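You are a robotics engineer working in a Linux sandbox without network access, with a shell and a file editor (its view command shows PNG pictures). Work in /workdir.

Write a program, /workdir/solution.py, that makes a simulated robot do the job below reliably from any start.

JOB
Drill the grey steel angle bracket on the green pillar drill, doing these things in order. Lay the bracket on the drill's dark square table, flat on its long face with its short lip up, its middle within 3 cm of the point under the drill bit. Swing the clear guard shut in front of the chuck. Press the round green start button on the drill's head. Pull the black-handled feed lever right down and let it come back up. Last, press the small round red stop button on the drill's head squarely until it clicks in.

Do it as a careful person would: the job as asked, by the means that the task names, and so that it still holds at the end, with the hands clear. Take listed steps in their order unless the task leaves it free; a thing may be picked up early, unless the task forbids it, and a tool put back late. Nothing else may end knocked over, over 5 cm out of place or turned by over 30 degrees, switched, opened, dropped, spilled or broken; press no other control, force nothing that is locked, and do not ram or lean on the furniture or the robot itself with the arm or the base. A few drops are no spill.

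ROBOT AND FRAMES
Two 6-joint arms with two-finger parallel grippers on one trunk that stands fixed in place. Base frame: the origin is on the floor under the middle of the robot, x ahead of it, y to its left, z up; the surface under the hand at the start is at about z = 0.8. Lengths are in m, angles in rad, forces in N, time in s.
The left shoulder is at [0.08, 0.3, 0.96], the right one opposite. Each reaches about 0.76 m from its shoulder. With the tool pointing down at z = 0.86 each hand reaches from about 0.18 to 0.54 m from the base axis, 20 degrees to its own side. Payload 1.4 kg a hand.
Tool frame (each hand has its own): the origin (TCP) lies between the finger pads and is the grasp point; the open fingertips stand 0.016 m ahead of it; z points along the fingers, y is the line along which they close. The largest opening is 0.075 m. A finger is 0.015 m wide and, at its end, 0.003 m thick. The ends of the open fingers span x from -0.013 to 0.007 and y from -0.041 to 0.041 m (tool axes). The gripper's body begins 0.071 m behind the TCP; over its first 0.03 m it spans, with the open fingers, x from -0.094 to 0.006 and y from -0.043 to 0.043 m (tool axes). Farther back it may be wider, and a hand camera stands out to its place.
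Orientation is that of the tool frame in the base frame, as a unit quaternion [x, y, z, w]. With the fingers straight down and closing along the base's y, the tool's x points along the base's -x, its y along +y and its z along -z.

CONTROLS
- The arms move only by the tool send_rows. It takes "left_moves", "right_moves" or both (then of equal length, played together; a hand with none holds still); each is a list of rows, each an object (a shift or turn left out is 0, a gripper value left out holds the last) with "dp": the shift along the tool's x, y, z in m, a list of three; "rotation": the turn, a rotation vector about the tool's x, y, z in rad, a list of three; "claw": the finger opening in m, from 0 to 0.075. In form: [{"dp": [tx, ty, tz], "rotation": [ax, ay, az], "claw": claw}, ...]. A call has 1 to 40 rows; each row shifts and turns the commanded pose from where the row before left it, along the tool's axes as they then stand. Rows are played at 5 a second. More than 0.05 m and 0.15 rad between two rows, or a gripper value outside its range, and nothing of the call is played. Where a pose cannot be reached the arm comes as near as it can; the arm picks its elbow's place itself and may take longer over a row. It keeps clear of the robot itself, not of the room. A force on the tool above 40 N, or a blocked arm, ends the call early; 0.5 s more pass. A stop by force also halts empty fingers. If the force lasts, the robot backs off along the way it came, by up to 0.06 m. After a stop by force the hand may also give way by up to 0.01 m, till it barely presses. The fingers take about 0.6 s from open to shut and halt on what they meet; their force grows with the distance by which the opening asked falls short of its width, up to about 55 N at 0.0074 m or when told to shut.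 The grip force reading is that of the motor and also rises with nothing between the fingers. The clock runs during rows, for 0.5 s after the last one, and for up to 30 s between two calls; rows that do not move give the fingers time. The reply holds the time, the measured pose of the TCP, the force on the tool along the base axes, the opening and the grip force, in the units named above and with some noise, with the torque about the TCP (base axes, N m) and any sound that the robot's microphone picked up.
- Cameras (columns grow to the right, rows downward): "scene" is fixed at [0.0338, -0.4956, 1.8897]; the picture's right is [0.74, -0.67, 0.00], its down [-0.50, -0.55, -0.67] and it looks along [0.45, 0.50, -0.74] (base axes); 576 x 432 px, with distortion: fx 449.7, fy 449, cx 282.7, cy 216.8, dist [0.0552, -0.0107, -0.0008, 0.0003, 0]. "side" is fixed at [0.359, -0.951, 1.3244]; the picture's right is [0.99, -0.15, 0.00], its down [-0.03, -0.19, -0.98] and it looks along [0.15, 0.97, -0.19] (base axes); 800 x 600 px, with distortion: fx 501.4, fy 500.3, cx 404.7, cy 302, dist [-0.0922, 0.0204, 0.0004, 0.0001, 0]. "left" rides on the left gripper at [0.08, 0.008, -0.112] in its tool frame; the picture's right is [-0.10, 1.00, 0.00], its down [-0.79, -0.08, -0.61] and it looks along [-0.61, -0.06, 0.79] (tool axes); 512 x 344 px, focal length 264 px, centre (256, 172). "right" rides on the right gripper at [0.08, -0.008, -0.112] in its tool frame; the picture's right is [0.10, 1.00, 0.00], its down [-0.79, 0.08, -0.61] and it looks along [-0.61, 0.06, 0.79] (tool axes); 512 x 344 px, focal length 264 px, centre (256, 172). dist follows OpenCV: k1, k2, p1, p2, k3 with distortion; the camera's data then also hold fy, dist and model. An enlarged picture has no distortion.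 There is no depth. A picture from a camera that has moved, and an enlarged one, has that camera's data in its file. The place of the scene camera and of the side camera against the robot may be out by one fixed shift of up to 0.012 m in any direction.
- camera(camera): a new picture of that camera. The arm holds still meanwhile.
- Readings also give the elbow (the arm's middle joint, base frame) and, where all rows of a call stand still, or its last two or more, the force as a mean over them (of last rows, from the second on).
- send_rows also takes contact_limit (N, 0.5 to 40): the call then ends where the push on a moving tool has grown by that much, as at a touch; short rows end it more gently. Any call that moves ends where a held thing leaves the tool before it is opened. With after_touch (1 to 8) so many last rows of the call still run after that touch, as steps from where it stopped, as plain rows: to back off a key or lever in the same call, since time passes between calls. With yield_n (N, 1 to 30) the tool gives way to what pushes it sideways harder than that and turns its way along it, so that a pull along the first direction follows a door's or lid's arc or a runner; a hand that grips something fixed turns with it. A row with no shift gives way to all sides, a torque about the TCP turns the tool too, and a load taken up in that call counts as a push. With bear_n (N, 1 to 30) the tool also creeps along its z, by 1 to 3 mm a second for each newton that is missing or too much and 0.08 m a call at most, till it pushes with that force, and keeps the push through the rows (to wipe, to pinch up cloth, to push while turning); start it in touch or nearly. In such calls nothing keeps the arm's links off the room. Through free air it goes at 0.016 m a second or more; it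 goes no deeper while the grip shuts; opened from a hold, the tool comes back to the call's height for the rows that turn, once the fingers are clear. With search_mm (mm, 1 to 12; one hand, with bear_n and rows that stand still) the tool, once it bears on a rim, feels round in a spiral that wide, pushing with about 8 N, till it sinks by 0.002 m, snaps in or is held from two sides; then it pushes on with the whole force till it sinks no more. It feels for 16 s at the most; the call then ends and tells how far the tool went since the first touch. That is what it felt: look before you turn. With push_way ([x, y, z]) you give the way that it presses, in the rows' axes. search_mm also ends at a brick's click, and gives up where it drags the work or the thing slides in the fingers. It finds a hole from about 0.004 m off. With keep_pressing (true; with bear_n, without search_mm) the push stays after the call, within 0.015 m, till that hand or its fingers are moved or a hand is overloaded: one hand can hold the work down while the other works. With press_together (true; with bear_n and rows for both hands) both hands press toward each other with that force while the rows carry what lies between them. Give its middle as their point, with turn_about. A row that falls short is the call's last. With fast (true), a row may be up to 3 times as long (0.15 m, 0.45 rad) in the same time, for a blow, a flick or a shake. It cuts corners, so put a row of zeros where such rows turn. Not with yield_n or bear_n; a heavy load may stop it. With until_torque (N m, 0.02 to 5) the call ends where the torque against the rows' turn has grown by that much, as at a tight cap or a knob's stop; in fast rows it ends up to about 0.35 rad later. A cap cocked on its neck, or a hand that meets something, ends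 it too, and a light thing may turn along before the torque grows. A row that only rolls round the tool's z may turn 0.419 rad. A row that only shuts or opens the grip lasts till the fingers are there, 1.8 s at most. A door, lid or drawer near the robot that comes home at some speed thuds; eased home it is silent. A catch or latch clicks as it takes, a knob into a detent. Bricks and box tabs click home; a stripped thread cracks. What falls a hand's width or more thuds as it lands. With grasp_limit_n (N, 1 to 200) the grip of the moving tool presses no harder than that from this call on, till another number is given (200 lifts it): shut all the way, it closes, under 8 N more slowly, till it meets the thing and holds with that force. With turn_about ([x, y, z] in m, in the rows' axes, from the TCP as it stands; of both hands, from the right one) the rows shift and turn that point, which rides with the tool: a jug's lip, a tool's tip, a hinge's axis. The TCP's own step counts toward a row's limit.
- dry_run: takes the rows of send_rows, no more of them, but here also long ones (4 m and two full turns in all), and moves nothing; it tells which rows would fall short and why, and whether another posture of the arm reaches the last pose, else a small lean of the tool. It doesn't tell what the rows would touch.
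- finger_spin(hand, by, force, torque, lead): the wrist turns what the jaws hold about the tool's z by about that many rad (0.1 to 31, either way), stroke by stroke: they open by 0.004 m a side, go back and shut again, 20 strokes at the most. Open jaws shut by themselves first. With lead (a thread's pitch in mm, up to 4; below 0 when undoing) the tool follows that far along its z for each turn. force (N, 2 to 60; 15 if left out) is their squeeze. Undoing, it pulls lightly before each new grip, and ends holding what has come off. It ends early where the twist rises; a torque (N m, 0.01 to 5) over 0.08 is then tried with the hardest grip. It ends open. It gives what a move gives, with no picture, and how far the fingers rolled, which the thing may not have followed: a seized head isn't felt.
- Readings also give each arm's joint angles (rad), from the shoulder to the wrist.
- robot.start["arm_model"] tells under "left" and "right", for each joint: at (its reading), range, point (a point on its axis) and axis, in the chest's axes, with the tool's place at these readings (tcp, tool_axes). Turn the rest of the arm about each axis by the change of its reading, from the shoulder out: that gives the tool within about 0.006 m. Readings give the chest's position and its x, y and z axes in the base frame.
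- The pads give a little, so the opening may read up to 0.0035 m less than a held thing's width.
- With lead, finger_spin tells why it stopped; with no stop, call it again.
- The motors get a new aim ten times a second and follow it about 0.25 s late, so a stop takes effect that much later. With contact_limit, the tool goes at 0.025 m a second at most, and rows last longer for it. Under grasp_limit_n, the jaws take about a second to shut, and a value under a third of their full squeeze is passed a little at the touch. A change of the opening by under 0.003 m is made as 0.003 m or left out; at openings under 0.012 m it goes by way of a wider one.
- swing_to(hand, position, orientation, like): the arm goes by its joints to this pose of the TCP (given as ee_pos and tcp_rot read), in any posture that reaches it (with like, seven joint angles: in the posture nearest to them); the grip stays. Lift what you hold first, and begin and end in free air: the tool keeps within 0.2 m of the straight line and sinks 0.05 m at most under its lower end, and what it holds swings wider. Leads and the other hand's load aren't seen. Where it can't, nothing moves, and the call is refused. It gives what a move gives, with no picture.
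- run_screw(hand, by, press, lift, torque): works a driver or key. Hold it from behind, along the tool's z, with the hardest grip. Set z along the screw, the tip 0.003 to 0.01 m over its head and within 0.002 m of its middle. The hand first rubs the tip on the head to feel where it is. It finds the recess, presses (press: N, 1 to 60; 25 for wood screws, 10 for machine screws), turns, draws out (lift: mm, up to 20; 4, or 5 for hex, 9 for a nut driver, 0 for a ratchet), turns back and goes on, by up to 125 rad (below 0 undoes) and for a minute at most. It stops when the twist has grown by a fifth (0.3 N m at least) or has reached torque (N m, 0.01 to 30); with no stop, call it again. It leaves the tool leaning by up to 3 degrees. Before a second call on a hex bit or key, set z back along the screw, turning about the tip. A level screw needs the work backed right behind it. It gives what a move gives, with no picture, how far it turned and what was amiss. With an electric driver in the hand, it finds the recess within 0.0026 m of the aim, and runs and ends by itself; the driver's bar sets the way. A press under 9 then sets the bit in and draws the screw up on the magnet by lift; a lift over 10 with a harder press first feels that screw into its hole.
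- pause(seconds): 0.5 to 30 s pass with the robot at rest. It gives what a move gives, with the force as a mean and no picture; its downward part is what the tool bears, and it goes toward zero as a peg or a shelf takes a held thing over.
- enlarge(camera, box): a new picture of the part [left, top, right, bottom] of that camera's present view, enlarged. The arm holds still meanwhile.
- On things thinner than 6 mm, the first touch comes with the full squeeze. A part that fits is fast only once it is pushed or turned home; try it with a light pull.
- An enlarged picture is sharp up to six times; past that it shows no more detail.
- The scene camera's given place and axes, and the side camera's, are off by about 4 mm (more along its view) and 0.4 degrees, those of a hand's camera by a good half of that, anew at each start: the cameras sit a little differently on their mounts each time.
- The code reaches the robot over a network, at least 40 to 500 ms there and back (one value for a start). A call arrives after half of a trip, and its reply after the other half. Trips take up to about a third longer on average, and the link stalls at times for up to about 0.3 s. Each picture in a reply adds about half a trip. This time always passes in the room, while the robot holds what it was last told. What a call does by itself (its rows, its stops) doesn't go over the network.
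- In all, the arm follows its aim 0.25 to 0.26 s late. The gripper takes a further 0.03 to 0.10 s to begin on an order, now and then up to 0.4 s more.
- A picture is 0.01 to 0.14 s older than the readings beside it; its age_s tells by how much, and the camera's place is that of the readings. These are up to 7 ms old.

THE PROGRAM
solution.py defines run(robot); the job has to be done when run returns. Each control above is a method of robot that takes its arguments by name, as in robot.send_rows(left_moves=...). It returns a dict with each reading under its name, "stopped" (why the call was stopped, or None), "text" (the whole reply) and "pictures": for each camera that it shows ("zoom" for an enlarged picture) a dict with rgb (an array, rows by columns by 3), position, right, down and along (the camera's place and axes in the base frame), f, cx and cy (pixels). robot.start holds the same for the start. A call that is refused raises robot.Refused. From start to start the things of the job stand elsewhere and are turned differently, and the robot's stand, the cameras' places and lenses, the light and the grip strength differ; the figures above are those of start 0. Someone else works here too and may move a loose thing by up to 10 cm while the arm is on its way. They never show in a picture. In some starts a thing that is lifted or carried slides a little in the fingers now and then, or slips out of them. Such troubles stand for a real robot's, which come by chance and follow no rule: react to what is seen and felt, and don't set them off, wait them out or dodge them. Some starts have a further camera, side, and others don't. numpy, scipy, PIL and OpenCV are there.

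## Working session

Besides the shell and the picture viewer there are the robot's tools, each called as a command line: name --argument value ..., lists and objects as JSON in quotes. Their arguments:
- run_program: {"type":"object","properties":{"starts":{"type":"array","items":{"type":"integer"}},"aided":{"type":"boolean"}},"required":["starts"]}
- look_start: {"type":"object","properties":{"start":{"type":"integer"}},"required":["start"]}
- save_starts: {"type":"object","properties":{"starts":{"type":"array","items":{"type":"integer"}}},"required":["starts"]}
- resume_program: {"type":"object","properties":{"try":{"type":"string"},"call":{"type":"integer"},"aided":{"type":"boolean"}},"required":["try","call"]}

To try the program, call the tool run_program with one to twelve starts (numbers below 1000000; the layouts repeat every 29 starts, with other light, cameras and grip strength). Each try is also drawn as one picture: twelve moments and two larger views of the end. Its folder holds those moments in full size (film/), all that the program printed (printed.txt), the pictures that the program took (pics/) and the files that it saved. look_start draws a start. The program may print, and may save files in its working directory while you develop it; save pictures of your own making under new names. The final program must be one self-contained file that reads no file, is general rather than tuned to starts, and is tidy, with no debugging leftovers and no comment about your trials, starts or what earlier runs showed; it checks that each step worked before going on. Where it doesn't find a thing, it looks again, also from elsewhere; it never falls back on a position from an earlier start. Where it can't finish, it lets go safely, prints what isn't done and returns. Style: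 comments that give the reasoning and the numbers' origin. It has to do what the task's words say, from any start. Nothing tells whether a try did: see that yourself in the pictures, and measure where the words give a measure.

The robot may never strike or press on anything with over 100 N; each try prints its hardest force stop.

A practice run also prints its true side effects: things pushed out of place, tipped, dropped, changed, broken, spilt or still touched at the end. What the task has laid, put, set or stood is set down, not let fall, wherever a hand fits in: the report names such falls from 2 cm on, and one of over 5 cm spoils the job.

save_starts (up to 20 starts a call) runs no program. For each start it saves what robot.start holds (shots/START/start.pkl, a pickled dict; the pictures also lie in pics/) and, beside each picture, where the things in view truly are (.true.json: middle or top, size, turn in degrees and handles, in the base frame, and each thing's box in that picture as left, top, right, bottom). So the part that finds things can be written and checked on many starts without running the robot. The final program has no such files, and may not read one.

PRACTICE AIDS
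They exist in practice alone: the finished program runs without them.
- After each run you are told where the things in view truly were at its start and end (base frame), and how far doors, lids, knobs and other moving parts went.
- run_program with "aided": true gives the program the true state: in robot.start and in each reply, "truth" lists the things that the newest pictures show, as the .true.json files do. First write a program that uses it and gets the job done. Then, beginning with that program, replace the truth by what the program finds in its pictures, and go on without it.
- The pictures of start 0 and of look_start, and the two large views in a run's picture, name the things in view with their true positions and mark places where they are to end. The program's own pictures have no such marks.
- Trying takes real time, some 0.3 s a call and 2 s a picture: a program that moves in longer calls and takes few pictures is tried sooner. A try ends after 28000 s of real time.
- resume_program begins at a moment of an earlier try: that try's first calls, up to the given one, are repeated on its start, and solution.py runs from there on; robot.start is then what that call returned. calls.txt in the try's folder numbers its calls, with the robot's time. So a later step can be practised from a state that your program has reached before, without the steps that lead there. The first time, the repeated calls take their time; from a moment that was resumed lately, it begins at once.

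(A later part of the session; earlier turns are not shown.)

run_program --starts '[2900,2901,2902,2903,2905,2907,2952,2981,3010,3011,3012,3013]' --aided true

```text
start 2900: the program ran to its end; ended at 346 s after 189 calls; force stops 0; side effects: none; picture: runs/049_start2900/film.png
truly, at the start (base frame, m): engine bracket middle [0.699, -0.256, 0.815], turned 90.0 degrees; drill table top [0.65, 0.05, 0.92], turned -90.0 degrees; chuck guard middle [0.633, 0.167, 1.076], turned to 90.0 degrees (shut 0.0, open 100.0); pillar drill start button middle [0.576, 0.078, 1.25], slid to -0.0 (shut 0.0, open 0.004); drill feed lever middle [0.591, -0.039, 1.305], turned to -0.0 degrees (shut 0.0, open 100.0); pillar drill stop button middle [0.576, 0.022, 1.25], slid to -0.0 (shut 0.0, open 0.004); wire wheel start button middle [0.581, -0.56, 0.86], slid to -0.0 (shut 0.0, open 0.004); hand tools drawer middle [0.603, -0.15, 0.659], slid to 0.0 (shut 0.0, open 0.359); wire wheel stop button middle [0.581, -0.615, 0.86], slid to -0.0 (shut 0.0, open 0.004); drill chuck middle [0.65, 0.05, 1.069], turned to 0.0 degrees (shut 0.0, open 360.0); pressed parts bin middle [0.67, 0.62, 0.84], turned -90.0 degrees; drill quill middle [0.65, 0.05, 1.143], slid to -0.0 (shut 0.0, open 0.08)
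truly, at the end (base frame, m): engine bracket middle [0.642, 0.05, 0.935], turned 90.0 degrees; drill table top [0.65, 0.05, 0.92], turned -90.0 degrees; chuck guard middle [0.614, 0.064, 1.076], turned to 0.0 degrees (shut 0.0, open 100.0); pillar drill start button middle [0.576, 0.078, 1.25], slid to -0.0 (shut 0.0, open 0.004); drill feed lever middle [0.591, -0.039, 1.305], turned to -0.0 degrees (shut 0.0, open 100.0); pillar drill stop button middle [0.576, 0.022, 1.25], slid to -0.0 (shut 0.0, open 0.004); wire wheel start button middle [0.581, -0.56, 0.86], slid to -0.0 (shut 0.0, open 0.004); wire wheel stop button middle [0.581, -0.615, 0.86], slid to -0.0 (shut 0.0, open 0.004)
truly, parts that move: chuck guard turns from 0 (shut) to 100 (open) degrees: 90 at the start, 0 to 90 on the way, 0 at the end; pillar drill start button slides from 0 (shut) to 4 (open) mm: -0 at the start, -0 to 4 on the way, -0 at the end; drill feed lever turns from 0 (shut) to 100 (open) degrees: -0 at the start, -0 to 80.1 on the way, -0 at the end; pillar drill stop button slides from 0 (shut) to 4 (open) mm: -0 at the start, -0 to 4 on the way, -0 at the end; wire wheel start button slides from 0 (shut) to 4 (open) mm: -0 at the start, -0 to -0 on the way, -0 at the end; hand tools drawer slides from 0 (shut) to 359 (open) mm: 0 at the start, 0 to 0 on the way, 0 at the end; wire wheel stop button slides from 0 (shut) to 4 (open) mm: -0 at the start, -0 to -0 on the way, -0 at the end; drill chuck turns from 0 (shut) to 360 (open) degrees: 0 at the start, 0 to 366491 on the way, 366491 at the end
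The bracket is drilled and the drill is stopped.
calls 190 t 346.2 cpu 26

start 2901: the program ran to its end; ended at 324 s after 202 calls; force stops 0; side effects: none; picture: runs/049_start2901/film.png
truly, at the start (base frame, m): engine bracket middle [0.671, -0.176, 0.815], turned 90.0 degrees; drill table top [0.7, 0.0, 0.92], turned -90.0 degrees; chuck guard middle [0.683, 0.117, 1.076], turned to 90.0 degrees (shut 0.0, open 100.0); pillar drill start button middle [0.626, 0.028, 1.25], slid to -0.0 (shut 0.0, open 0.004); drill feed lever middle [0.641, -0.089, 1.305], turned to -0.0 degrees (shut 0.0, open 100.0); pillar drill stop button middle [0.626, -0.028, 1.25], slid to -0.0 (shut 0.0, open 0.004); hand tools drawer middle [0.653, -0.2, 0.659], slid to 0.0 (shut 0.0, open 0.359); pressed parts bin middle [0.72, 0.57, 0.84], turned -90.0 degrees
truly, at the end (base frame, m): engine bracket middle [0.694, -0.002, 0.935], turned 90.0 degrees; drill table top [0.7, 0.0, 0.92], turned -90.0 degrees; chuck guard middle [0.664, 0.014, 1.076], turned to 0.0 degrees (shut 0.0, open 100.0); pillar drill start button middle [0.626, 0.028, 1.25], slid to -0.0 (shut 0.0, open 0.004); drill feed lever middle [0.641, -0.089, 1.305], turned to -0.0 degrees (shut 0.0, open 100.0); pillar drill stop button middle [0.626, -0.028, 1.25], slid to -0.0 (shut 0.0, open 0.004)
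truly, parts that move: chuck guard turns from 0 (shut) to 100 (open) degrees: 90 at the start, 0 to 90 on the way, 0 at the end; pillar drill start button slides from 0 (shut) to 4 (open) mm: -0 at the start, -0 to 4 on the way, -0 at the end; drill feed lever turns from 0 (shut) to 100 (open) degrees: -0 at the start, -0 to 80.1 on the way, -0 at the end; pillar drill stop button slides from 0 (shut) to 4 (open) mm: -0 at the start, -0 to 4 on the way, -0 at the end; hand tools drawer slides from 0 (shut) to 359 (open) mm: 0 at the start, 0 to 0 on the way, 0 at the end; drill chuck turns from 0 (shut) to 360 (open) degrees: 0 at the start, 0 to 309596 on the way, 309596 at the end; drill quill slides from 0 (shut) to 80 (open) mm: -0 at the start, -0 to 64.1 on the way, -0 at the end; wire wheel start button slides from 0 (shut) to 4 (open) mm: -0 at the start, -0 to -0 on the way, -0 at the end
The bracket is drilled and the drill is stopped.
calls 203 t 324.4 cpu 26

start 2902: the program ran to its end; ended at 242 s after 152 calls; force stops 0; side effects: none; picture: runs/049_start2902/film.png
truly, at the start (base frame, m): engine bracket middle [0.532, -0.088, 0.815], turned 90.0 degrees; drill table top [0.7, 0.0, 0.92], turned -90.0 degrees; chuck guard middle [0.683, 0.117, 1.076], turned to 90.0 degrees (shut 0.0, open 100.0); pillar drill start button middle [0.626, 0.028, 1.25], slid to -0.0 (shut 0.0, open 0.004); drill feed lever middle [0.641, -0.089, 1.305], turned to -0.0 degrees (shut 0.0, open 100.0); pillar drill stop button middle [0.626, -0.028, 1.25], slid to -0.0 (shut 0.0, open 0.004); hand tools drawer middle [0.653, -0.2, 0.659], slid to 0.0 (shut 0.0, open 0.359); wire wheel start button middle [0.631, -0.61, 0.86], slid to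 -0.0 (shut 0.0, open 0.004); pressed parts bin middle [0.72, 0.57, 0.84], turned -90.0 degrees; wire wheel stop button middle [0.631, -0.665, 0.86], slid to -0.0 (shut 0.0, open 0.004)
truly, at the end (base frame, m): engine bracket middle [0.692, 0.002, 0.935], turned 89.0 degrees; drill table top [0.7, 0.0, 0.92], turned -90.0 degrees; chuck guard middle [0.664, 0.014, 1.076], turned to 0.0 degrees (shut 0.0, open 100.0); pillar drill start button middle [0.626, 0.028, 1.25], slid to -0.0 (shut 0.0, open 0.004); drill feed lever middle [0.641, -0.089, 1.305], turned to -0.0 degrees (shut 0.0, open 100.0); pillar drill stop button middle [0.626, -0.028, 1.25], slid to -0.0 (shut 0.0, open 0.004); wire wheel start button middle [0.631, -0.61, 0.86], slid to -0.0 (shut 0.0, open 0.004)
truly, parts that move: chuck guard turns from 0 (shut) to 100 (open) degrees: 90 at the start, 0 to 90 on the way, 0 at the end; pillar drill start button slides from 0 (shut) to 4 (open) mm: -0 at the start, -0 to 4 on the way, -0 at the end; drill feed lever turns from 0 (shut) to 100 (open) degrees: -0 at the start, -0 to 80.1 on the way, -0 at the end; pillar drill stop button slides from 0 (shut) to 4 (open) mm: -0 at the start, -0 to 4 on the way, -0 at the end; hand tools drawer slides from 0 (shut) to 359 (open) mm: 0 at the start, 0 to 0 on the way, 0 at the end; wire wheel start button slides from 0 (shut) to 4 (open) mm: -0 at the start, -0 to -0 on the way, -0 at the end; wire wheel stop button slides from 0 (shut) to 4 (open) mm: -0 at the start, -0 to -0 on the way, -0 at the end; drill chuck turns from 0 (shut) to 360 (open) degrees: 0 at the start, 0 to 305420 on the way, 305420 at the end
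The bracket is drilled and the drill is stopped.
calls 153 t 242.1 cpu 24

start 2903: the program ran to its end; ended at 357 s after 200 calls; force stops 0; side effects: none; picture: runs/049_start2903/film.png
truly, at the start (base frame, m): engine bracket middle [0.754, -0.18, 0.815], turned 90.0 degrees; drill table top [0.65, 0.05, 0.92], turned -90.0 degrees; chuck guard middle [0.633, 0.167, 1.076], turned to 90.0 degrees (shut 0.0, open 100.0); pillar drill start button middle [0.576, 0.078, 1.25], slid to -0.0 (shut 0.0, open 0.004); drill feed lever middle [0.591, -0.039, 1.305], turned to -0.0 degrees (shut 0.0, open 100.0); pillar drill stop button middle [0.576, 0.022, 1.25], slid to -0.0 (shut 0.0, open 0.004); hand tools drawer middle [0.603, -0.15, 0.659], slid to 0.0 (shut 0.0, open 0.359); drill chuck middle [0.65, 0.05, 1.069], turned to 0.0 degrees (shut 0.0, open 360.0); pressed parts bin middle [0.67, 0.62, 0.84], turned -90.0 degrees; drill quill middle [0.65, 0.05, 1.143], slid to -0.0 (shut 0.0, open 0.08)
truly, at the end (base frame, m): engine bracket middle [0.642, 0.053, 0.935], turned 90.0 degrees; drill table top [0.65, 0.05, 0.92], turned -90.0 degrees; chuck guard middle [0.614, 0.064, 1.076], turned to 0.0 degrees (shut 0.0, open 100.0); pillar drill start button middle [0.576, 0.078, 1.25], slid to -0.0 (shut 0.0, open 0.004); drill feed lever middle [0.591, -0.039, 1.305], turned to -0.0 degrees (shut 0.0, open 100.0); pillar drill stop button middle [0.576, 0.022, 1.25], slid to -0.0 (shut 0.0, open 0.004); wire wheel start button middle [0.581, -0.56, 0.86], slid to -0.0 (shut 0.0, open 0.004); wire wheel stop button middle [0.581, -0.615, 0.86], slid to -0.0 (shut 0.0, open 0.004)
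truly, parts that move: chuck guard turns from 0 (shut) to 100 (open) degrees: 90 at the start, 0 to 90 on the way, 0 at the end; pillar drill start button slides from 0 (shut) to 4 (open) mm: -0 at the start, -0 to 4 on the way, -0 at the end; drill feed lever turns from 0 (shut) to 100 (open) degrees: -0 at the start, -0 to 80.1 on the way, -0 at the end; pillar drill stop button slides from 0 (shut) to 4 (open) mm: -0 at the start, -0 to 4 on the way, -0 at the end; hand tools drawer slides from 0 (shut) to 359 (open) mm: 0 at the start, 0 to 0 on the way, 0 at the end; drill chuck turns from 0 (shut) to 360 (open) degrees: 0 at the start, 0 to 374925 on the way, 374925 at the end; drill quill slides from 0 (shut) to 80 (open) mm: -0 at the start, -0 to 64 on the way, -0 at the end; wire wheel start button slides from 0 (shut) to 4 (open) mm: -0 at the start, -0 to -0 on the way, -0 at the end
The bracket is drilled and the drill is stopped.
calls 201 t 357.0 cpu 24

start 2905: the program ran to its end; ended at 361 s after 180 calls; force stops 0; side effects: none; picture: runs/049_start2905/film.png
truly, at the start (base frame, m): engine bracket middle [0.607, -0.167, 0.815], turned 90.0 degrees; drill table top [0.65, 0.05, 0.92], turned -90.0 degrees; chuck guard middle [0.633, 0.167, 1.076], turned to 90.0 degrees (shut 0.0, open 100.0); pillar drill start button middle [0.576, 0.078, 1.25], slid to -0.0 (shut 0.0, open 0.004); drill feed lever middle [0.591, -0.039, 1.305], turned to -0.0 degrees (shut 0.0, open 100.0); pillar drill stop button middle [0.576, 0.022, 1.25], slid to -0.0 (shut 0.0, open 0.004); hand tools drawer middle [0.603, -0.15, 0.659], slid to 0.0 (shut 0.0, open 0.359); drill chuck middle [0.65, 0.05, 1.069], turned to 0.0 degrees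 (shut 0.0, open 360.0); pressed parts bin middle [0.67, 0.62, 0.84], turned -90.0 degrees; drill quill middle [0.65, 0.05, 1.143], slid to -0.0 (shut 0.0, open 0.08)
truly, at the end (base frame, m): engine bracket middle [0.642, 0.052, 0.935], turned 90.0 degrees; drill table top [0.65, 0.05, 0.92], turned -90.0 degrees; chuck guard middle [0.614, 0.064, 1.076], turned to 0.0 degrees (shut 0.0, open 100.0); pillar drill start button middle [0.576, 0.078, 1.25], slid to -0.0 (shut 0.0, open 0.004); drill feed lever middle [0.591, -0.039, 1.305], turned to -0.0 degrees (shut 0.0, open 100.0); pillar drill stop button middle [0.576, 0.022, 1.25], slid to -0.0 (shut 0.0, open 0.004); wire wheel start button middle [0.581, -0.56, 0.86], slid to -0.0 (shut 0.0, open 0.004); wire wheel stop button middle [0.581, -0.615, 0.86], slid to -0.0 (shut 0.0, open 0.004)
truly, parts that move: chuck guard turns from 0 (shut) to 100 (open) degrees: 90 at the start, 0 to 90 on the way, 0 at the end; pillar drill start button slides from 0 (shut) to 4 (open) mm: -0 at the start, -0 to 4 on the way, -0 at the end; drill feed lever turns from 0 (shut) to 100 (open) degrees: -0 at the start, -0 to 80.1 on the way, -0 at the end; pillar drill stop button slides from 0 (shut) to 4 (open) mm: -0 at the start, -0 to 4 on the way, -0 at the end; hand tools drawer slides from 0 (shut) to 359 (open) mm: 0 at the start, 0 to 0 on the way, 0 at the end; drill chuck turns from 0 (shut) to 360 (open) degrees: 0 at the start, 0 to 419153 on the way, 419153 at the end; drill quill slides from 0 (shut) to 80 (open) mm: -0 at the start, -0 to 64.1 on the way, -0 at the end; wire wheel start button slides from 0 (shut) to 4 (open) mm: -0 at the start, -0 to -0 on the way, -0 at the end
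The bracket is drilled and the drill is stopped.
calls 181 t 360.8 cpu 22

start 2907: the program ran to its end; ended at 230 s after 150 calls; force stops 0; side effects: none; picture: runs/049_start2907/film.png
truly, at the start (base frame, m): engine bracket middle [0.499, -0.345, 0.815], turned 90.0 degrees; drill table top [0.65, -0.05, 0.92], turned -90.0 degrees; chuck guard middle [0.633, 0.067, 1.076], turned to 90.0 degrees (shut 0.0, open 100.0); pillar drill start button middle [0.576, -0.022, 1.25], slid to -0.0 (shut 0.0, open 0.004); drill feed lever middle [0.591, -0.139, 1.305], turned to -0.0 degrees (shut 0.0, open 100.0); pillar drill stop button middle [0.576, -0.078, 1.25], slid to -0.0 (shut 0.0, open 0.004); wire wheel start button middle [0.581, -0.66, 0.86], slid to -0.0 (shut 0.0, open 0.004); wire wheel stop button middle [0.581, -0.715, 0.86], slid to -0.0 (shut 0.0, open 0.004); pressed parts bin middle [0.67, 0.52, 0.84], turned -90.0 degrees
truly, at the end (base frame, m): engine bracket middle [0.645, -0.052, 0.935], turned 89.0 degrees; drill table top [0.65, -0.05, 0.92], turned -90.0 degrees; chuck guard middle [0.614, -0.036, 1.076], turned to 0.0 degrees (shut 0.0, open 100.0); pillar drill start button middle [0.576, -0.022, 1.25], slid to -0.0 (shut 0.0, open 0.004); drill feed lever middle [0.591, -0.139, 1.305], turned to -0.0 degrees (shut 0.0, open 100.0); pillar drill stop button middle [0.576, -0.078, 1.25], slid to -0.0 (shut 0.0, open 0.004); wire wheel start button middle [0.581, -0.66, 0.86], slid to -0.0 (shut 0.0, open 0.004)
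truly, parts that move: chuck guard turns from 0 (shut) to 100 (open) degrees: 90 at the start, 0 to 90 on the way, 0 at the end; pillar drill start button slides from 0 (shut) to 4 (open) mm: -0 at the start, -0 to 4 on the way, -0 at the end; drill feed lever turns from 0 (shut) to 100 (open) degrees: -0 at the start, -0 to 80.1 on the way, -0 at the end; pillar drill stop button slides from 0 (shut) to 4 (open) mm: -0 at the start, -0 to 4 on the way, -0 at the end; wire wheel start button slides from 0 (shut) to 4 (open) mm: -0 at the start, -0 to -0 on the way, -0 at the end; wire wheel stop button slides from 0 (shut) to 4 (open) mm: -0 at the start, -0 to -0 on the way, -0 at the end; drill chuck turns from 0 (shut) to 360 (open) degrees: 0 at the start, 0 to 276037 on the way, 276037 at the end; drill quill slides from 0 (shut) to 80 (open) mm: -0 at the start, -0 to 64.1 on the way, -0 at the end
The bracket is drilled and the drill is stopped.
calls 151 t 229.7 cpu 19

start 2952: the program ran to its end; ended at 733 s after 404 calls; force stops 0; side effects: none; picture: runs/049_start2952/film.png
truly, at the start (base frame, m): engine bracket middle [0.591, -0.226, 0.815], turned 90.0 degrees; drill table top [0.7, 0.0, 0.92], turned -90.0 degrees; chuck guard middle [0.683, 0.117, 1.076], turned to 90.0 degrees (shut 0.0, open 100.0); pillar drill start button middle [0.626, 0.028, 1.25], slid to -0.0 (shut 0.0, open 0.004); drill feed lever middle [0.641, -0.089, 1.305], turned to -0.0 degrees (shut 0.0, open 100.0); pillar drill stop button middle [0.626, -0.028, 1.25], slid to -0.0 (shut 0.0, open 0.004); hand tools drawer middle [0.653, -0.2, 0.659], slid to 0.0 (shut 0.0, open 0.359); wire wheel start button middle [0.631, -0.61, 0.86],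 slid to -0.0 (shut 0.0, open 0.004); pressed parts bin middle [0.72, 0.57, 0.84], turned -90.0 degrees; wire wheel stop button middle [0.631, -0.665, 0.86], slid to -0.0 (shut 0.0, open 0.004)
truly, at the end (base frame, m): engine bracket middle [0.696, 0.001, 0.935], turned -90.0 degrees; drill table top [0.7, 0.0, 0.92], turned -90.0 degrees; chuck guard middle [0.664, 0.014, 1.076], turned to -0.0 degrees (shut 0.0, open 100.0); pillar drill start button middle [0.626, 0.028, 1.25], slid to -0.0 (shut 0.0, open 0.004); drill feed lever middle [0.641, -0.089, 1.305], turned to -0.0 degrees (shut 0.0, open 100.0); pillar drill stop button middle [0.626, -0.028, 1.25], slid to -0.0 (shut 0.0, open 0.004); wire wheel start button middle [0.631, -0.61, 0.86], slid to -0.0 (shut 0.0, open 0.004)
truly, parts that move: chuck guard turns from 0 (shut) to 100 (open) degrees: 90 at the start, -0 to 100 on the way, -0 at the end; pillar drill start button slides from 0 (shut) to 4 (open) mm: -0 at the start, -0 to 4 on the way, -0 at the end; drill feed lever turns from 0 (shut) to 100 (open) degrees: -0 at the start, -0 to 80.1 on the way, -0 at the end; pillar drill stop button slides from 0 (shut) to 4 (open) mm: -0 at the start, -0 to 4 on the way, -0 at the end; hand tools drawer slides from 0 (shut) to 359 (open) mm: 0 at the start, 0 to 0 on the way, 0 at the end; wire wheel start button slides from 0 (shut) to 4 (open) mm: -0 at the start, -0 to -0 on the way, -0 at the end; wire wheel stop button slides from 0 (shut) to 4 (open) mm: -0 at the start, -0 to -0 on the way, -0 at the end; drill chuck turns from 0 (shut) to 360 (open) degrees: 0 at the start, 0 to 325842 on the way, 325842 at the end
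Trying again: the push did not shift the bracket
Trying again: the push did not shift the bracket
Trying again: the push did not shift the bracket
Trying again: the push did not shift the bracket
The bracket is drilled and the drill is stopped.
calls 405 t 732.6 cpu 58

start 2981: the program ran to its end; ended at 319 s after 182 calls; force stops 0; side effects: none; picture: runs/049_start2981/film.png
truly, at the start (base frame, m): engine bracket middle [0.591, -0.226, 0.815], turned 90.0 degrees; drill table top [0.7, 0.0, 0.92], turned -90.0 degrees; chuck guard middle [0.683, 0.117, 1.076], turned to 90.0 degrees (shut 0.0, open 100.0); pillar drill start button middle [0.626, 0.028, 1.25], slid to -0.0 (shut 0.0, open 0.004); drill feed lever middle [0.641, -0.089, 1.305], turned to -0.0 degrees (shut 0.0, open 100.0); pillar drill stop button middle [0.626, -0.028, 1.25], slid to -0.0 (shut 0.0, open 0.004); hand tools drawer middle [0.653, -0.2, 0.659], slid to 0.0 (shut 0.0, open 0.359); pressed parts bin middle [0.72, 0.57, 0.84], turned -90.0 degrees
truly, at the end (base frame, m): engine bracket middle [0.695, -0.003, 0.935], turned 90.0 degrees; drill table top [0.7, 0.0, 0.92], turned -90.0 degrees; chuck guard middle [0.664, 0.014, 1.076], turned to 0.0 degrees (shut 0.0, open 100.0); pillar drill start button middle [0.626, 0.028, 1.25], slid to -0.0 (shut 0.0, open 0.004); drill feed lever middle [0.641, -0.089, 1.305], turned to -0.0 degrees (shut 0.0, open 100.0); pillar drill stop button middle [0.626, -0.028, 1.25], slid to -0.0 (shut 0.0, open 0.004); wire wheel start button middle [0.631, -0.61, 0.86], slid to -0.0 (shut 0.0, open 0.004)
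truly, parts that move: chuck guard turns from 0 (shut) to 100 (open) degrees: 90 at the start, 0 to 90 on the way, 0 at the end; pillar drill start button slides from 0 (shut) to 4 (open) mm: -0 at the start, -0 to 4 on the way, -0 at the end; drill feed lever turns from 0 (shut) to 100 (open) degrees: -0 at the start, -0 to 80.1 on the way, -0 at the end; pillar drill stop button slides from 0 (shut) to 4 (open) mm: -0 at the start, -0 to 4 on the way, -0 at the end; hand tools drawer slides from 0 (shut) to 359 (open) mm: 0 at the start, 0 to 0 on the way, 0 at the end; drill chuck turns from 0 (shut) to 360 (open) degrees: 0 at the start, 0 to 331406 on the way, 331406 at the end; drill quill slides from 0 (shut) to 80 (open) mm: -0 at the start, -0 to 64.1 on the way, -0 at the end; wire wheel start button slides from 0 (shut) to 4 (open) mm: -0 at the start, -0 to -0 on the way, -0 at the end
The bracket is drilled and the drill is stopped.
calls 183 t 319.0 cpu 24

start 3010: the program ran to its end; ended at 352 s after 190 calls; force stops 0; side effects: none; picture: runs/049_start3010/film.png
truly, at the start (base frame, m): engine bracket middle [0.591, -0.226, 0.815], turned 90.0 degrees; drill table top [0.7, 0.0, 0.92], turned -90.0 degrees; chuck guard middle [0.683, 0.117, 1.076], turned to 90.0 degrees (shut 0.0, open 100.0); pillar drill start button middle [0.626, 0.028, 1.25], slid to -0.0 (shut 0.0, open 0.004); drill feed lever middle [0.641, -0.089, 1.305], turned to -0.0 degrees (shut 0.0, open 100.0); pillar drill stop button middle [0.626, -0.028, 1.25], slid to -0.0 (shut 0.0, open 0.004); hand tools drawer middle [0.653, -0.2, 0.659], slid to 0.0 (shut 0.0, open 0.359); wire wheel start button middle [0.631, -0.61, 0.86], slid to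 -0.0 (shut 0.0, open 0.004); pressed parts bin middle [0.72, 0.57, 0.84], turned -90.0 degrees
truly, at the end (base frame, m): engine bracket middle [0.696, -0.001, 0.935], turned 91.0 degrees; drill table top [0.7, 0.0, 0.92], turned -90.0 degrees; chuck guard middle [0.664, 0.014, 1.076], turned to 0.0 degrees (shut 0.0, open 100.0); pillar drill start button middle [0.626, 0.028, 1.25], slid to -0.0 (shut 0.0, open 0.004); drill feed lever middle [0.641, -0.089, 1.305], turned to -0.0 degrees (shut 0.0, open 100.0); pillar drill stop button middle [0.626, -0.028, 1.25], slid to -0.0 (shut 0.0, open 0.004); wire wheel start button middle [0.631, -0.61, 0.86], slid to -0.0 (shut 0.0, open 0.004)
truly, parts that move: chuck guard turns from 0 (shut) to 100 (open) degrees: 90 at the start, 0 to 90 on the way, 0 at the end; pillar drill start button slides from 0 (shut) to 4 (open) mm: -0 at the start, -0 to 4 on the way, -0 at the end; drill feed lever turns from 0 (shut) to 100 (open) degrees: -0 at the start, -0 to 80.1 on the way, -0 at the end; pillar drill stop button slides from 0 (shut) to 4 (open) mm: -0 at the start, -0 to 4 on the way, -0 at the end; hand tools drawer slides from 0 (shut) to 359 (open) mm: 0 at the start, 0 to 0 on the way, 0 at the end; wire wheel start button slides from 0 (shut) to 4 (open) mm: -0 at the start, -0 to -0 on the way, -0 at the end; drill chuck turns from 0 (shut) to 360 (open) degrees: 0 at the start, 0 to 378538 on the way, 378538 at the end; drill quill slides from 0 (shut) to 80 (open) mm: -0 at the start, -0 to 64.1 on the way, -0 at the end
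The bracket is drilled and the drill is stopped.
calls 191 t 351.5 cpu 23

start 3011: the program ran to its end; ended at 289 s after 178 calls; force stops 0; side effects: none; picture: runs/049_start3011/film.png
truly, at the start (base frame, m): engine bracket middle [0.509, -0.165, 0.815], turned 90.0 degrees; drill table top [0.65, 0.0, 0.92], turned -90.0 degrees; chuck guard middle [0.633, 0.117, 1.076], turned to 90.0 degrees (shut 0.0, open 100.0); pillar drill start button middle [0.576, 0.028, 1.25], slid to -0.0 (shut 0.0, open 0.004); drill feed lever middle [0.591, -0.089, 1.305], turned to -0.0 degrees (shut 0.0, open 100.0); pillar drill stop button middle [0.576, -0.028, 1.25], slid to -0.0 (shut 0.0, open 0.004); hand tools drawer middle [0.603, -0.2, 0.659], slid to 0.0 (shut 0.0, open 0.359); wire wheel start button middle [0.581, -0.61, 0.86], slid to -0.0 (shut 0.0, open 0.004); pressed parts bin middle [0.67, 0.57, 0.84], turned -90.0 degrees; wire wheel stop button middle [0.581, -0.665, 0.86], slid to -0.0 (shut 0.0, open 0.004); drill chuck middle [0.65, 0.0, 1.069], turned to 0.0 degrees (shut 0.0, open 360.0)
truly, at the end (base frame, m): engine bracket middle [0.646, 0.0, 0.935], turned 91.0 degrees; drill table top [0.65, 0.0, 0.92], turned -90.0 degrees; chuck guard middle [0.614, 0.014, 1.076], turned to 0.0 degrees (shut 0.0, open 100.0); pillar drill start button middle [0.576, 0.028, 1.25], slid to -0.0 (shut 0.0, open 0.004); drill feed lever middle [0.591, -0.089, 1.305], turned to -0.0 degrees (shut 0.0, open 100.0); pillar drill stop button middle [0.576, -0.028, 1.25], slid to -0.0 (shut 0.0, open 0.004); wire wheel start button middle [0.581, -0.61, 0.86], slid to -0.0 (shut 0.0, open 0.004); wire wheel stop button middle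 [0.581, -0.665, 0.86], slid to -0.0 (shut 0.0, open 0.004)
truly, parts that move: chuck guard turns from 0 (shut) to 100 (open) degrees: 90 at the start, 0 to 90 on the way, 0 at the end; pillar drill start button slides from 0 (shut) to 4 (open) mm: -0 at the start, -0 to 4 on the way, -0 at the end; drill feed lever turns from 0 (shut) to 100 (open) degrees: -0 at the start, -0 to 80.1 on the way, -0 at the end; pillar drill stop button slides from 0 (shut) to 4 (open) mm: -0 at the start, -0 to 4 on the way, -0 at the end; hand tools drawer slides from 0 (shut) to 359 (open) mm: 0 at the start, 0 to 0 on the way, 0 at the end; wire wheel start button slides from 0 (shut) to 4 (open) mm: -0 at the start, -0 to -0 on the way, -0 at the end; wire wheel stop button slides from 0 (shut) to 4 (open) mm: -0 at the start, -0 to -0 on the way, -0 at the end; drill chuck turns from 0 (shut) to 360 (open) degrees: 0 at the start, 0 to 297800 on the way, 297800 at the end
Trying again: the bracket seems to have been moved
The bracket is drilled and the drill is stopped.
calls 179 t 288.7 cpu 27

start 3012: the program ran to its end; ended at 356 s after 180 calls; force stops 0; side effects: none; picture: runs/049_start3012/film.png
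truly, at the start (base frame, m): engine bracket middle [0.61, -0.201, 0.815], turned 90.0 degrees; drill table top [0.7, 0.05, 0.92], turned -90.0 degrees; chuck guard middle [0.683, 0.167, 1.076], turned to 90.0 degrees (shut 0.0, open 100.0); pillar drill start button middle [0.626, 0.078, 1.25], slid to -0.0 (shut 0.0, open 0.004); drill feed lever middle [0.641, -0.039, 1.305], turned to -0.0 degrees (shut 0.0, open 100.0); pillar drill stop button middle [0.626, 0.022, 1.25], slid to -0.0 (shut 0.0, open 0.004); hand tools drawer middle [0.653, -0.15, 0.659], slid to 0.0 (shut 0.0, open 0.359); drill chuck middle [0.7, 0.05, 1.069], turned to 0.0 degrees (shut 0.0, open 360.0)
truly, at the end (base frame, m): engine bracket middle [0.692, 0.051, 0.935], turned 91.0 degrees; drill table top [0.7, 0.05, 0.92], turned -90.0 degrees; chuck guard middle [0.664, 0.064, 1.076], turned to 0.0 degrees (shut 0.0, open 100.0); pillar drill start button middle [0.626, 0.078, 1.25], slid to -0.0 (shut 0.0, open 0.004); drill feed lever middle [0.641, -0.039, 1.305], turned to -0.0 degrees (shut 0.0, open 100.0); pillar drill stop button middle [0.626, 0.022, 1.25], slid to -0.0 (shut 0.0, open 0.004); wire wheel start button middle [0.631, -0.56, 0.86], slid to -0.0 (shut 0.0, open 0.004); wire wheel stop button middle [0.631, -0.615, 0.86], slid to -0.0 (shut 0.0, open 0.004)
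truly, parts that move: chuck guard turns from 0 (shut) to 100 (open) degrees: 90 at the start, 0 to 90 on the way, 0 at the end; pillar drill start button slides from 0 (shut) to 4 (open) mm: -0 at the start, -0 to 4 on the way, -0 at the end; drill feed lever turns from 0 (shut) to 100 (open) degrees: -0 at the start, -0 to 80.1 on the way, -0 at the end; pillar drill stop button slides from 0 (shut) to 4 (open) mm: -0 at the start, -0 to 4 on the way, -0 at the end; hand tools drawer slides from 0 (shut) to 359 (open) mm: 0 at the start, 0 to 0 on the way, 0 at the end; drill chuck turns from 0 (shut) to 360 (open) degrees: 0 at the start, 0 to 370400 on the way, 370400 at the end; drill quill slides from 0 (shut) to 80 (open) mm: -0 at the start, -0 to 64.1 on the way, -0 at the end; wire wheel start button slides from 0 (shut) to 4 (open) mm: -0 at the start, -0 to -0 on the way, -0 at the end
The bracket is drilled and the drill is stopped.
calls 181 t 356.3 cpu 22

start 3013: the program ran to its end; ended at 298 s after 181 calls; force stops 0; side effects: none; picture: runs/049_start3013/film.png
truly, at the start (base frame, m): engine bracket middle [0.561, -0.136, 0.815], turned 90.0 degrees; drill table top [0.65, 0.05, 0.92], turned -90.0 degrees; chuck guard middle [0.633, 0.167, 1.076], turned to 90.0 degrees (shut 0.0, open 100.0); pillar drill start button middle [0.576, 0.078, 1.25], slid to -0.0 (shut 0.0, open 0.004); drill feed lever middle [0.591, -0.039, 1.305], turned to -0.0 degrees (shut 0.0, open 100.0); pillar drill stop button middle [0.576, 0.022, 1.25], slid to -0.0 (shut 0.0, open 0.004); wire wheel start button middle [0.581, -0.56, 0.86], slid to -0.0 (shut 0.0, open 0.004); hand tools drawer middle [0.603, -0.15, 0.659], slid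 to 0.0 (shut 0.0, open 0.359); drill chuck middle [0.65, 0.05, 1.069], turned to 0.0 degrees (shut 0.0, open 360.0); pressed parts bin middle [0.67, 0.62, 0.84], turned -90.0 degrees; drill quill middle [0.65, 0.05, 1.143], slid to -0.0 (shut 0.0, open 0.08)
truly, at the end (base frame, m): engine bracket middle [0.644, 0.053, 0.935], turned 90.0 degrees; drill table top [0.65, 0.05, 0.92], turned -90.0 degrees; chuck guard middle [0.614, 0.064, 1.076], turned to 0.0 degrees (shut 0.0, open 100.0); pillar drill start button middle [0.576, 0.078, 1.25], slid to -0.0 (shut 0.0, open 0.004); drill feed lever middle [0.591, -0.039, 1.305], turned to -0.0 degrees (shut 0.0, open 100.0); pillar drill stop button middle [0.576, 0.022, 1.25], slid to -0.0 (shut 0.0, open 0.004)
truly, parts that move: chuck guard turns from 0 (shut) to 100 (open) degrees: 90 at the start, 0 to 90 on the way, 0 at the end; pillar drill start button slides from 0 (shut) to 4 (open) mm: -0 at the start, -0 to 4 on the way, -0 at the end; drill feed lever turns from 0 (shut) to 100 (open) degrees: -0 at the start, -0 to 80.1 on the way, -0 at the end; pillar drill stop button slides from 0 (shut) to 4 (open) mm: -0 at the start, -0 to 4 on the way, -0 at the end; wire wheel start button slides from 0 (shut) to 4 (open) mm: -0 at the start, -0 to -0 on the way, -0 at the end; hand tools drawer slides from 0 (shut) to 359 (open) mm: 0 at the start, 0 to 0 on the way, 0 at the end; drill chuck turns from 0 (shut) to 360 (open) degrees: 0 at the start, 0 to 346125 on the way, 346125 at the end; drill quill slides from 0 (shut) to 80 (open) mm: -0 at the start, -0 to 64.1 on the way, -0 at the end
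The bracket is drilled and the drill is stopped.
calls 182 t 297.9 cpu 26
```

```bash
cd /workdir; grep -v "gauge\|find_bracket\|finish" runs/049_start2952/dev.txt | cut -c1-190 | sed 's/  */ /g' | head -80
```

```text
 spot True [0.72, 0.72, 0.72] (-0.109 -0.226 -0.120 y0) true (-0.109 -0.226 -0.120 y0 t0)
 spot True [0.99, 0.81] (-0.113 -0.229 -0.119 y-0) true (-0.109 -0.226 -0.120 y0 t0)
#11 t29 carry ('right', 0, 50) (-0.068 -0.035 0.000 y20)
 place [0.98] (-0.112 -0.229 -0.119 y0) true (-0.109 -0.226 -0.120 y0 t0)
 grip [0.97] (-0.107 -0.048 0.074 y20) [ 0.9 -1.7 19.7] moved [-0.1 0.2 0.5] [2. 0. 1.] true (-0.107 -0.047 0.073 y19 t2)
#32 t59 set_down 
 spot True [0.99, 0.99, 0.97] (-0.030 0.046 0.000 y6) true (-0.030 0.046 0.000 y7 t0)
 spot True [1.0, 0.82] (-0.030 0.046 0.000 y7) true (-0.030 0.046 0.000 y7 t0)
#44 t85 push left at [-0.034 -0.036] 2cm to (-0.021 0.049 0.000 y21) p50 r45
 place [0.96] (-0.030 0.046 0.000 y7) true (-0.030 0.046 0.000 y7 t0)
 push l [0. 0. 0.] [ 1.9 -0.4 3.6] [-0.1 -0.2 0. ] F [3.7, -3.3, 0.7]
 push l [-0.2 0. 0. ] [-0.1 -1. 12.5] [-1.1 -1.2 -0.3] F [-6.5, 3.8, -0.4]
 push l [-0.2 0.2 0. ] [ 0.1 -0.2 11.1] [-0.9 -0.8 -0.2] F [-9.4, 5.0, -1.8]
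 push l [-0.2 0.2 0. ] [ 0.1 -0.3 11.3] [-0.9 -0.8 -0.2] F [-7.4, 4.5, -1.1]
 spot True [0.93, 0.88] (-0.030 0.046 0.000 y7) true (-0.030 0.046 0.000 y7 t0)
PRINT Trying again: the push did not shift the bracket
#65 t123 recover 
 spot True [0.89, 0.83] (-0.030 0.046 0.000 y6) true (-0.030 0.046 0.000 y7 t0)
 spot True [0.99, 0.86] (-0.033 0.046 0.001 y6) true (-0.030 0.046 0.000 y7 t0)
#72 t142 push left at [-0.034 -0.036] 2cm to (-0.020 0.050 0.000 y20) p50 r45
 place [0.98] (-0.034 0.046 0.001 y6) true (-0.030 0.046 0.000 y7 t0)
 creep l #84 [-1. 0.3 -6. ] [ 0.9 0.3 -0. ] trim [ 0.1 -1.1 -0.2 -0. -0.2 -0. ]
 push l [0. 0. 0.] [ 0. -0.7 3.6] [ 0. -0.4 -0.1] F [6.2, -3.4, 0.3]
 push l [-0. 0.1 0. ] [ 0.4 -0.7 21.8] [-1.6 -1.8 -0.5] F [-9.4, 5.0, -0.9]
 push l [-0.1 0.2 0. ] [-0.2 0.5 19.1] [-1.6 -1.3 -0.3] F [-7.7, 4.6, -1.3]
 push l [-0. 0.1 0. ] [-0.2 0.5 19.2] [-1.6 -1.3 -0.3] F [-6.9, 4.4, -1.8]
 spot True [0.91, 0.81] (-0.030 0.046 0.000 y7) true (-0.030 0.046 0.000 y7 t0)
PRINT Trying again: the push did not shift the bracket
#94 t180 recover 
 spot True [0.91, 0.85] (-0.030 0.046 0.000 y7) true (-0.030 0.046 0.000 y7 t0)
 spot True [0.98, 0.85] (-0.033 0.046 0.001 y6) true (-0.030 0.046 0.000 y7 t0)
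#101 t199 push left at [-0.034 -0.036] 2cm to (-0.020 0.050 0.000 y21) p50 r45
 place [0.96] (-0.034 0.046 0.001 y6) true (-0.030 0.046 0.000 y7 t0)
 push l [0. 0. 0.] [ 1.1 -0.6 1.9] [-0.3 -0.1 0. ] F [4.9, -3.1, 0.3]
 push l [-0.1 0.1 0. ] [ 1.3 -0.9 17.4] [-1.7 -1.2 -0.3] F [-7.9, 3.4, -0.6]
 push l [-0.3 0.2 0. ] [ 0.2 0.5 13.9] [-1.4 -1. -0.3] F [-14.1, 7.2, -2.4]
 push l [-0.3 0.1 0. ] [-0. -0. 14.8] [-1.4 -1. -0.3] F [-12.6, 6.6, -2.0]
 spot True [0.91, 0.87] (-0.030 0.046 0.000 y7) true (-0.030 0.046 0.000 y7 t0)
PRINT Trying again: the push did not shift the bracket
#122 t237 recover 
 spot True [0.91, 0.84] (-0.030 0.046 0.000 y7) true (-0.030 0.046 0.000 y7 t0)
 spot True [0.99, 0.87] (-0.033 0.046 0.001 y6) true (-0.030 0.046 0.000 y7 t0)
#129 t255 push left at [-0.034 -0.036] 2cm to (-0.020 0.050 0.000 y21) p50 r45
 place [0.94] (-0.034 0.046 0.001 y6) true (-0.030 0.046 0.000 y7 t0)
 push l [0. 0. 0.] [0. 0. 1.3] [0.1 0. 0. ] F [6.4, -4.4, 1.2]
 push l [-0. -0. 0.] [-0.8 -0.4 14.6] [-1.2 -1.1 -0.2] F [-13.2, 6.3, -3.2]
 push l [0.1 0. 0. ] [-0.3 -0.3 14. ] [-1.2 -0.9 -0.3] F [-8.7, 4.8, -2.2]
 push l [0.1 0.1 0. ] [-0.2 -0.3 14.1] [-1.2 -0.9 -0.3] F [-8.1, 3.6, -0.7]
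 spot True [0.93, 0.85] (-0.030 0.046 0.000 y7) true (-0.030 0.046 0.000 y7 t0)
PRINT Trying again: the push did not shift the bracket
#151 t293 recover 
 spot True [0.89, 0.83] (-0.030 0.046 0.000 y7) true (-0.030 0.046 0.000 y7 t0)
 spot True [0.95, 0.83] (-0.031 0.046 0.000 y7) true (-0.030 0.046 0.000 y7 t0)
#157 t302 push right at [-0. -0.054] 3cm to (-0.033 0.076 0.000 y7) p50 r90
 place [1.0] (-0.031 0.046 0.000 y7) true (-0.030 0.046 0.000 y7 t0)
 push r [0. 0. 0.] [-0.1 0.1 -0.2] [ 0.1 0.1 -0. ] F [0.0, 0.2, 1.3]
 push r [ 0. -0. 0.] [ 0.6 -4.8 -0.5] [-0.1 -0.1 0.2] F [-7.9, -4.1, -0.5]
 push r [-0.1 0.6 0. ] [-0.6 -0.6 -0.8] [-0. -0.2 0.1] F [-8.5, -4.5, -1.3]
 push r [0. 0.6 0. ] [ 0.7 -1.1 -0.6] [-0.1 -0.3 0.3] F [-6.4, -3.9, 0.0]
 push r [-0.1 0.8 0. ] [ 0.7 -0.1 -0.5] [ 0. -0.2 -0. ] F [-7.3, -4.5, 0.2]
 spot True [0.88, 0.88, 0.86] (-0.034 0.071 0.000 y7) true (-0.033 0.070 0.000 y7 t0)
 spot True [0.93, 0.84] (-0.035 0.071 0.000 y7) true (-0.033 0.070 0.000 y7 t0)
#179 t346 push left at [-0.034 0.021] 2cm to (-0.017 0.072 0.000 y-2) p44 r90
 place [0.84] (-0.035 0.071 0.000 y7) true (-0.033 0.070 0.000 y7 t0)
 push l [0. 0. 0.] [0.1 0.2 0.5] [-0.4 -0.2 0.2] F [-0.1, -0.9, 1.5]
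 push l [-0. -0. 0.] [-3.9 -1.6 -1.5] [-0.2 -0.6 0.1] F [-6.0, 1.1, 1.0]
 push l [0.5 0.2 0. ] [-2.4 -0.3 -1.4] [-0. -0.4 0. ] F [-6.4, 1.9, -0.7]
 push l [0.7 0.2 0. ] [-1.3 1.4 -0.9] [-0.2 -0.3 -0.1] F [-5.4, 2.4, 1.1]
 spot True [0.96, 0.85] (-0.022 0.070 0.000 y-6) true (-0.022 0.070 0.000 y-7 t0)
 spot True [0.99, 0.85] (-0.026 0.071 0.000 y-6) true (-0.022 0.070 0.000 y-7 t0)
#201 t397 push left at [0.034 0.008] 7cm to (-0.092 0.078 0.000 y-6) p50 r90
 place [0.85] (-0.025 0.071 0.000 y-7) true (-0.022 0.070 0.000 y-7 t0)
 creep l #211 [2.7 6.3 1.2] [-0.3 1.1 -0.4] trim [-1. 0.8 0.8 -1.3 -2.9 0.9]
 creep l #216 [-2.1 -4.2 -3.5] [ 0.5 -0.9 0.4] trim [-0.1 -0.1 -0.9 -0.2 0.1 0.2]
 lag 1,-3,2 6,-1,2 6,1,2 6,1,2 4,1,1 4,0,1 2,-1,1 2,-1,1 2,-1,1
 spot False [0.46, 0.42, 0.42] (-0.092 0.078 0.000 y-6) true (-0.195 0.267 -0.120 y-131 t0)
 spot False [0.49, 0.49, 0.42] (-0.092 0.078 -0.000 y-6) true (-0.195 0.267 -0.120 y-131 t0)
 spot True [0.98, 0.98, 0.98] (-0.195 0.269 -0.120 y-131) true (-0.195 0.267 -0.120 y-131 t0)
 spot True [0.98, 0.73] (-0.202 0.266 -0.119 y-131) true (-0.195 0.267 -0.120 y-131 t0)
#236 t462 carry ('left', 180, 46) (-0.190 0.000 -0.120 y180)
```

View /workdir/runs/049_start2952/film.png

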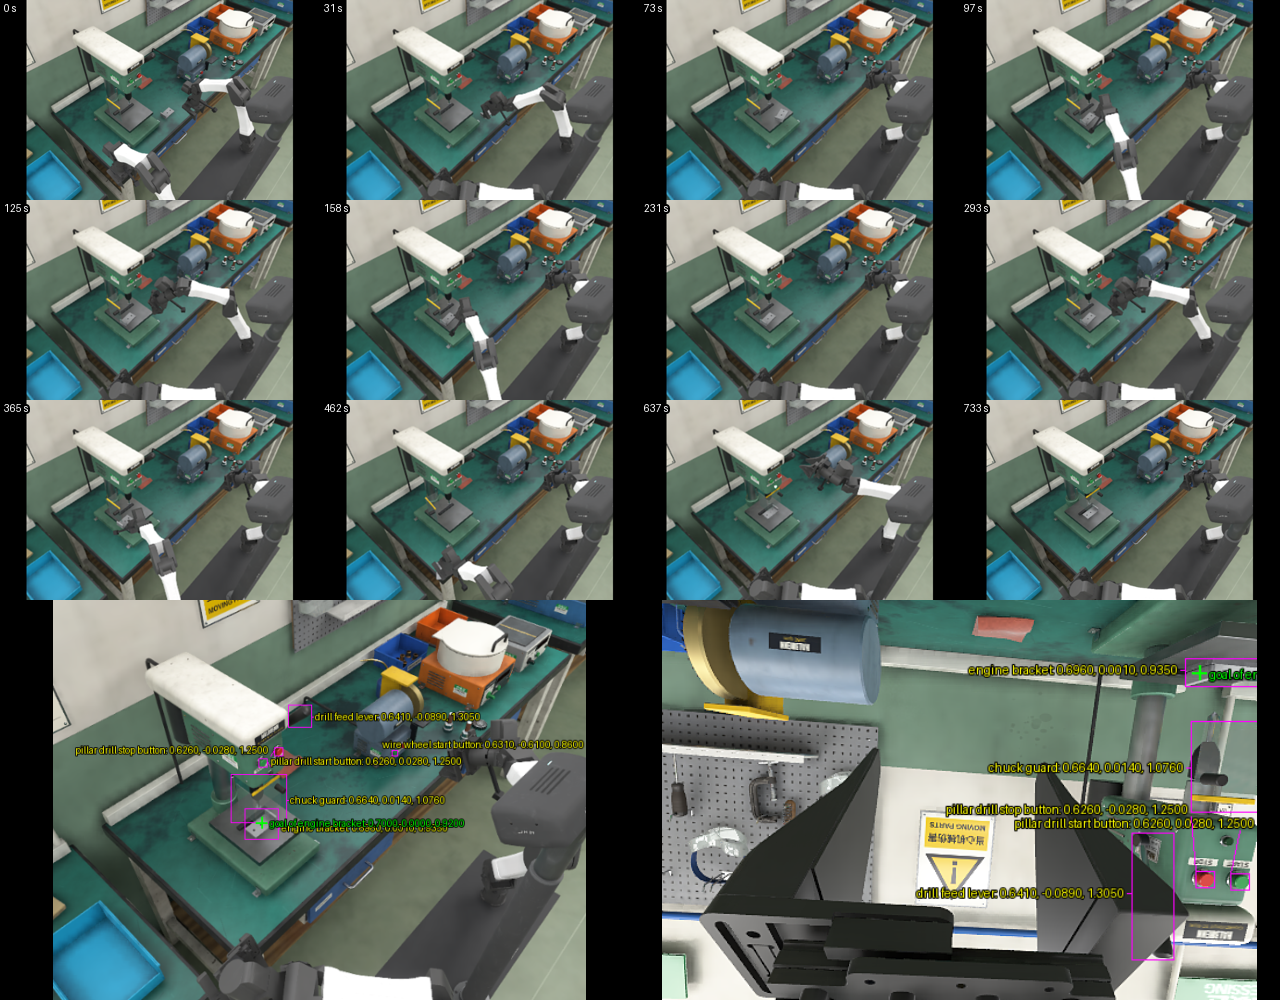

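```bash
cd /workdir; cat t2.py | head -40; sed -n 60,116p parts/b_shapes.py; sed -n 1,200p parts/a_geom.py | grep -n "^def " 
```

```text
from lib import *
import lib
class R: pass
def job(s):
    r=R(); r.start=start(s); j=Job(r); T=truth(s); D=np.array(T['drill table']['top']); j.belief.put_drill(frame(D-j.belief.state[:3])); j.known_holds={}
    B=T.get('engine bracket') or truth(s+29)['engine bracket']; return j,flat(*(np.array(B['centre'])-D-[0,0,.015]).round(4),B['yaw']-90)
def P(T): return ('(%.3f %.3f %d)'%(*T[:2,3],round(yaw_of(T)))).replace('0.','.')
def sim(a):
    s,d=a; j,B=job(s); B=shifted(B,(d[0],d[1],0))@flat(0,0,0,d[2]); t0=time.time(); o=P(B); n=0
    for k in range(9):
        e,w,t=j.plan_carry(B)
        if w and (e>.5 or B[2,3]>BENCH_Z+.001):
            o+=' %s%d/%d %.1f'%(w[0][0],w[1],w[2],e)+'BTG'[int(t[2,3]==0)+any(t is g for g in GOALS)]; B=t
            if any(t is g for g in GOALS): break
        else:
            try: sl,h,ps=j.plan_push(B)
            except Trouble: o+=' FAIL'; break
            n+=1; B=sl[-1]; o+=' PUSH%s e%.2f %d,%d %dcm p%d r%d %s'%(h[0],j.belief.joints_for(h,ps[0])[2],*(apply(inverse(sl[0])@ps[0],TIP)[:2]*1000),len(sl)-1,np.degrees(np.arccos(-ps[0][2,2])).round(),np.degrees(np.arctan2(ps[0][2,1],-ps[0][2,0])).round(),P(B))
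    else: o+=' STUCK'
    return s,n,o,time.time()-t0
if __name__=='__main__':
    import multiprocessing as mp
    for s,n,o,t in mp.Pool().map(sim,[(s,(0,0,0)) for s in range(29)]):
        if n or "FAIL" in o: print(s,o,'%.0fs'%t)
        points = ends[which, 0] + share[:, None] * along[which]
        seen = ~self.hides(points, eye)
        return points[seen], along[which][seen]


def plate(x, y0, y1, z0, z1):
    return [(x, y0, z0), (x, y1, z0), (x, y1, z1), (x, y0, z1)]


def disc(x, y, z, r):
    return [(x, y + r * np.cos(t), z + r * np.sin(t)) for t in np.arange(12) * np.pi / 6]


# The drill's frame has its origin on the table under the bit, x toward the column and z up.
# Its dimensions are those of this type of drill, measured by fitting its edges in pictures.
BENCH_Z = -.12
BENCH_FRONT = -.25
TABLE = ((-.100, -.100, -.0175), (.128, .100, 0), 0)
FENCE = ((.030, -.0585, 0), (.0444, .0585, .0105), 0)
FOOT = ((-.141, -.121, BENCH_Z), (.240, .121, -.077), .0126)
HEAD = ((-.065, -.060, .241), (.209, .060, .400), .0136)
COVER = ((-.079, -.075, .381), (.330, .075, .4405), .020)
BUTTONS = [np.array([-.079, y, .330]) for y in (.028, -.028)]
LAMP = np.array([-.072, 0, .270])
LEVER_HUB = np.array([.020, -.072, .300])
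LEVER_REST = 47.2       # degrees above level
LEVER_STOP = 100        # degrees from rest to its own stop
LEVER_ON_WORK = 80      # the bit hangs 64 mm over the flange and comes down 0.8 mm a degree
GUARD_PIVOT = np.array([.025, .056, 0])


def on_lever(radius, pulled=0):
    """A point of the lever's axis; the lever leans outward by 0.15 of its length."""
    angle = np.radians(LEVER_REST - pulled)
    return LEVER_HUB + radius * np.array([-np.cos(angle), -.15, np.sin(angle)])


def on_guard(out, along, z, opened):
    """A point that swings with the guard. The front pane is 0.07 out and reaches 0.106 along."""
    return GUARD_PIVOT + about(Z, -opened) @ (-out, -along, z)


DRILL = Shape(
    boxes=[TABLE, FENCE, FOOT, HEAD, COVER],
    rods=[((.170, 0, .03), (.170, 0, .24), .028),         # column
          ((0, 0, .19), (0, 0, .24), .020),               # quill
          ((0, 0, .15), (0, 0, .178), .0195),             # chuck
          (on_lever(.11), on_lever(.185), .0135),         # lever's handle
          (on_lever(.03), on_lever(.10), .006)],          # lever's rod
    signs=[plate(-.0817, -.05, .05, .3954, .4261),        # warning label
           plate(-.0656, .0046, .0514, .3002, .3125),     # words under the buttons
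           plate(-.0656, -.0514, -.0046, .3002, .3125)] + [disc(*b, .0103) for b in BUTTONS],
    solids=[((.150, -.020, 0), (.190, .020, .24)), ((-.014, -.014, .125), (.014, .014, .24))])

# The bracket's frame has its origin under its middle; the lip is at its +y end.
# It is 0.09 x 0.05 x 0.03 and bent from 8 mm steel, which makes about 0.35 kg.
BRACKET = Shape(boxes=[((-.025, -.045, 0), (.025, .045, .008), 0),
18:def turn(vector):
22:def about(axis, degrees):
26:def frame(place=(0, 0, 0), axes=np.eye(3)):
32:def nudge(twist):
37:def twist_of(pose):
41:def inverse(pose):
45:def apply(pose, points):
49:def shifted(pose, by):
53:def backed(pose, by):
58:def blend(a, b, share):
63:def flat(x, y, z, yaw):
67:def yaw_of(pose):
71:def aim(yaw, pitch, roll=0):
76:def length(vectors):
```

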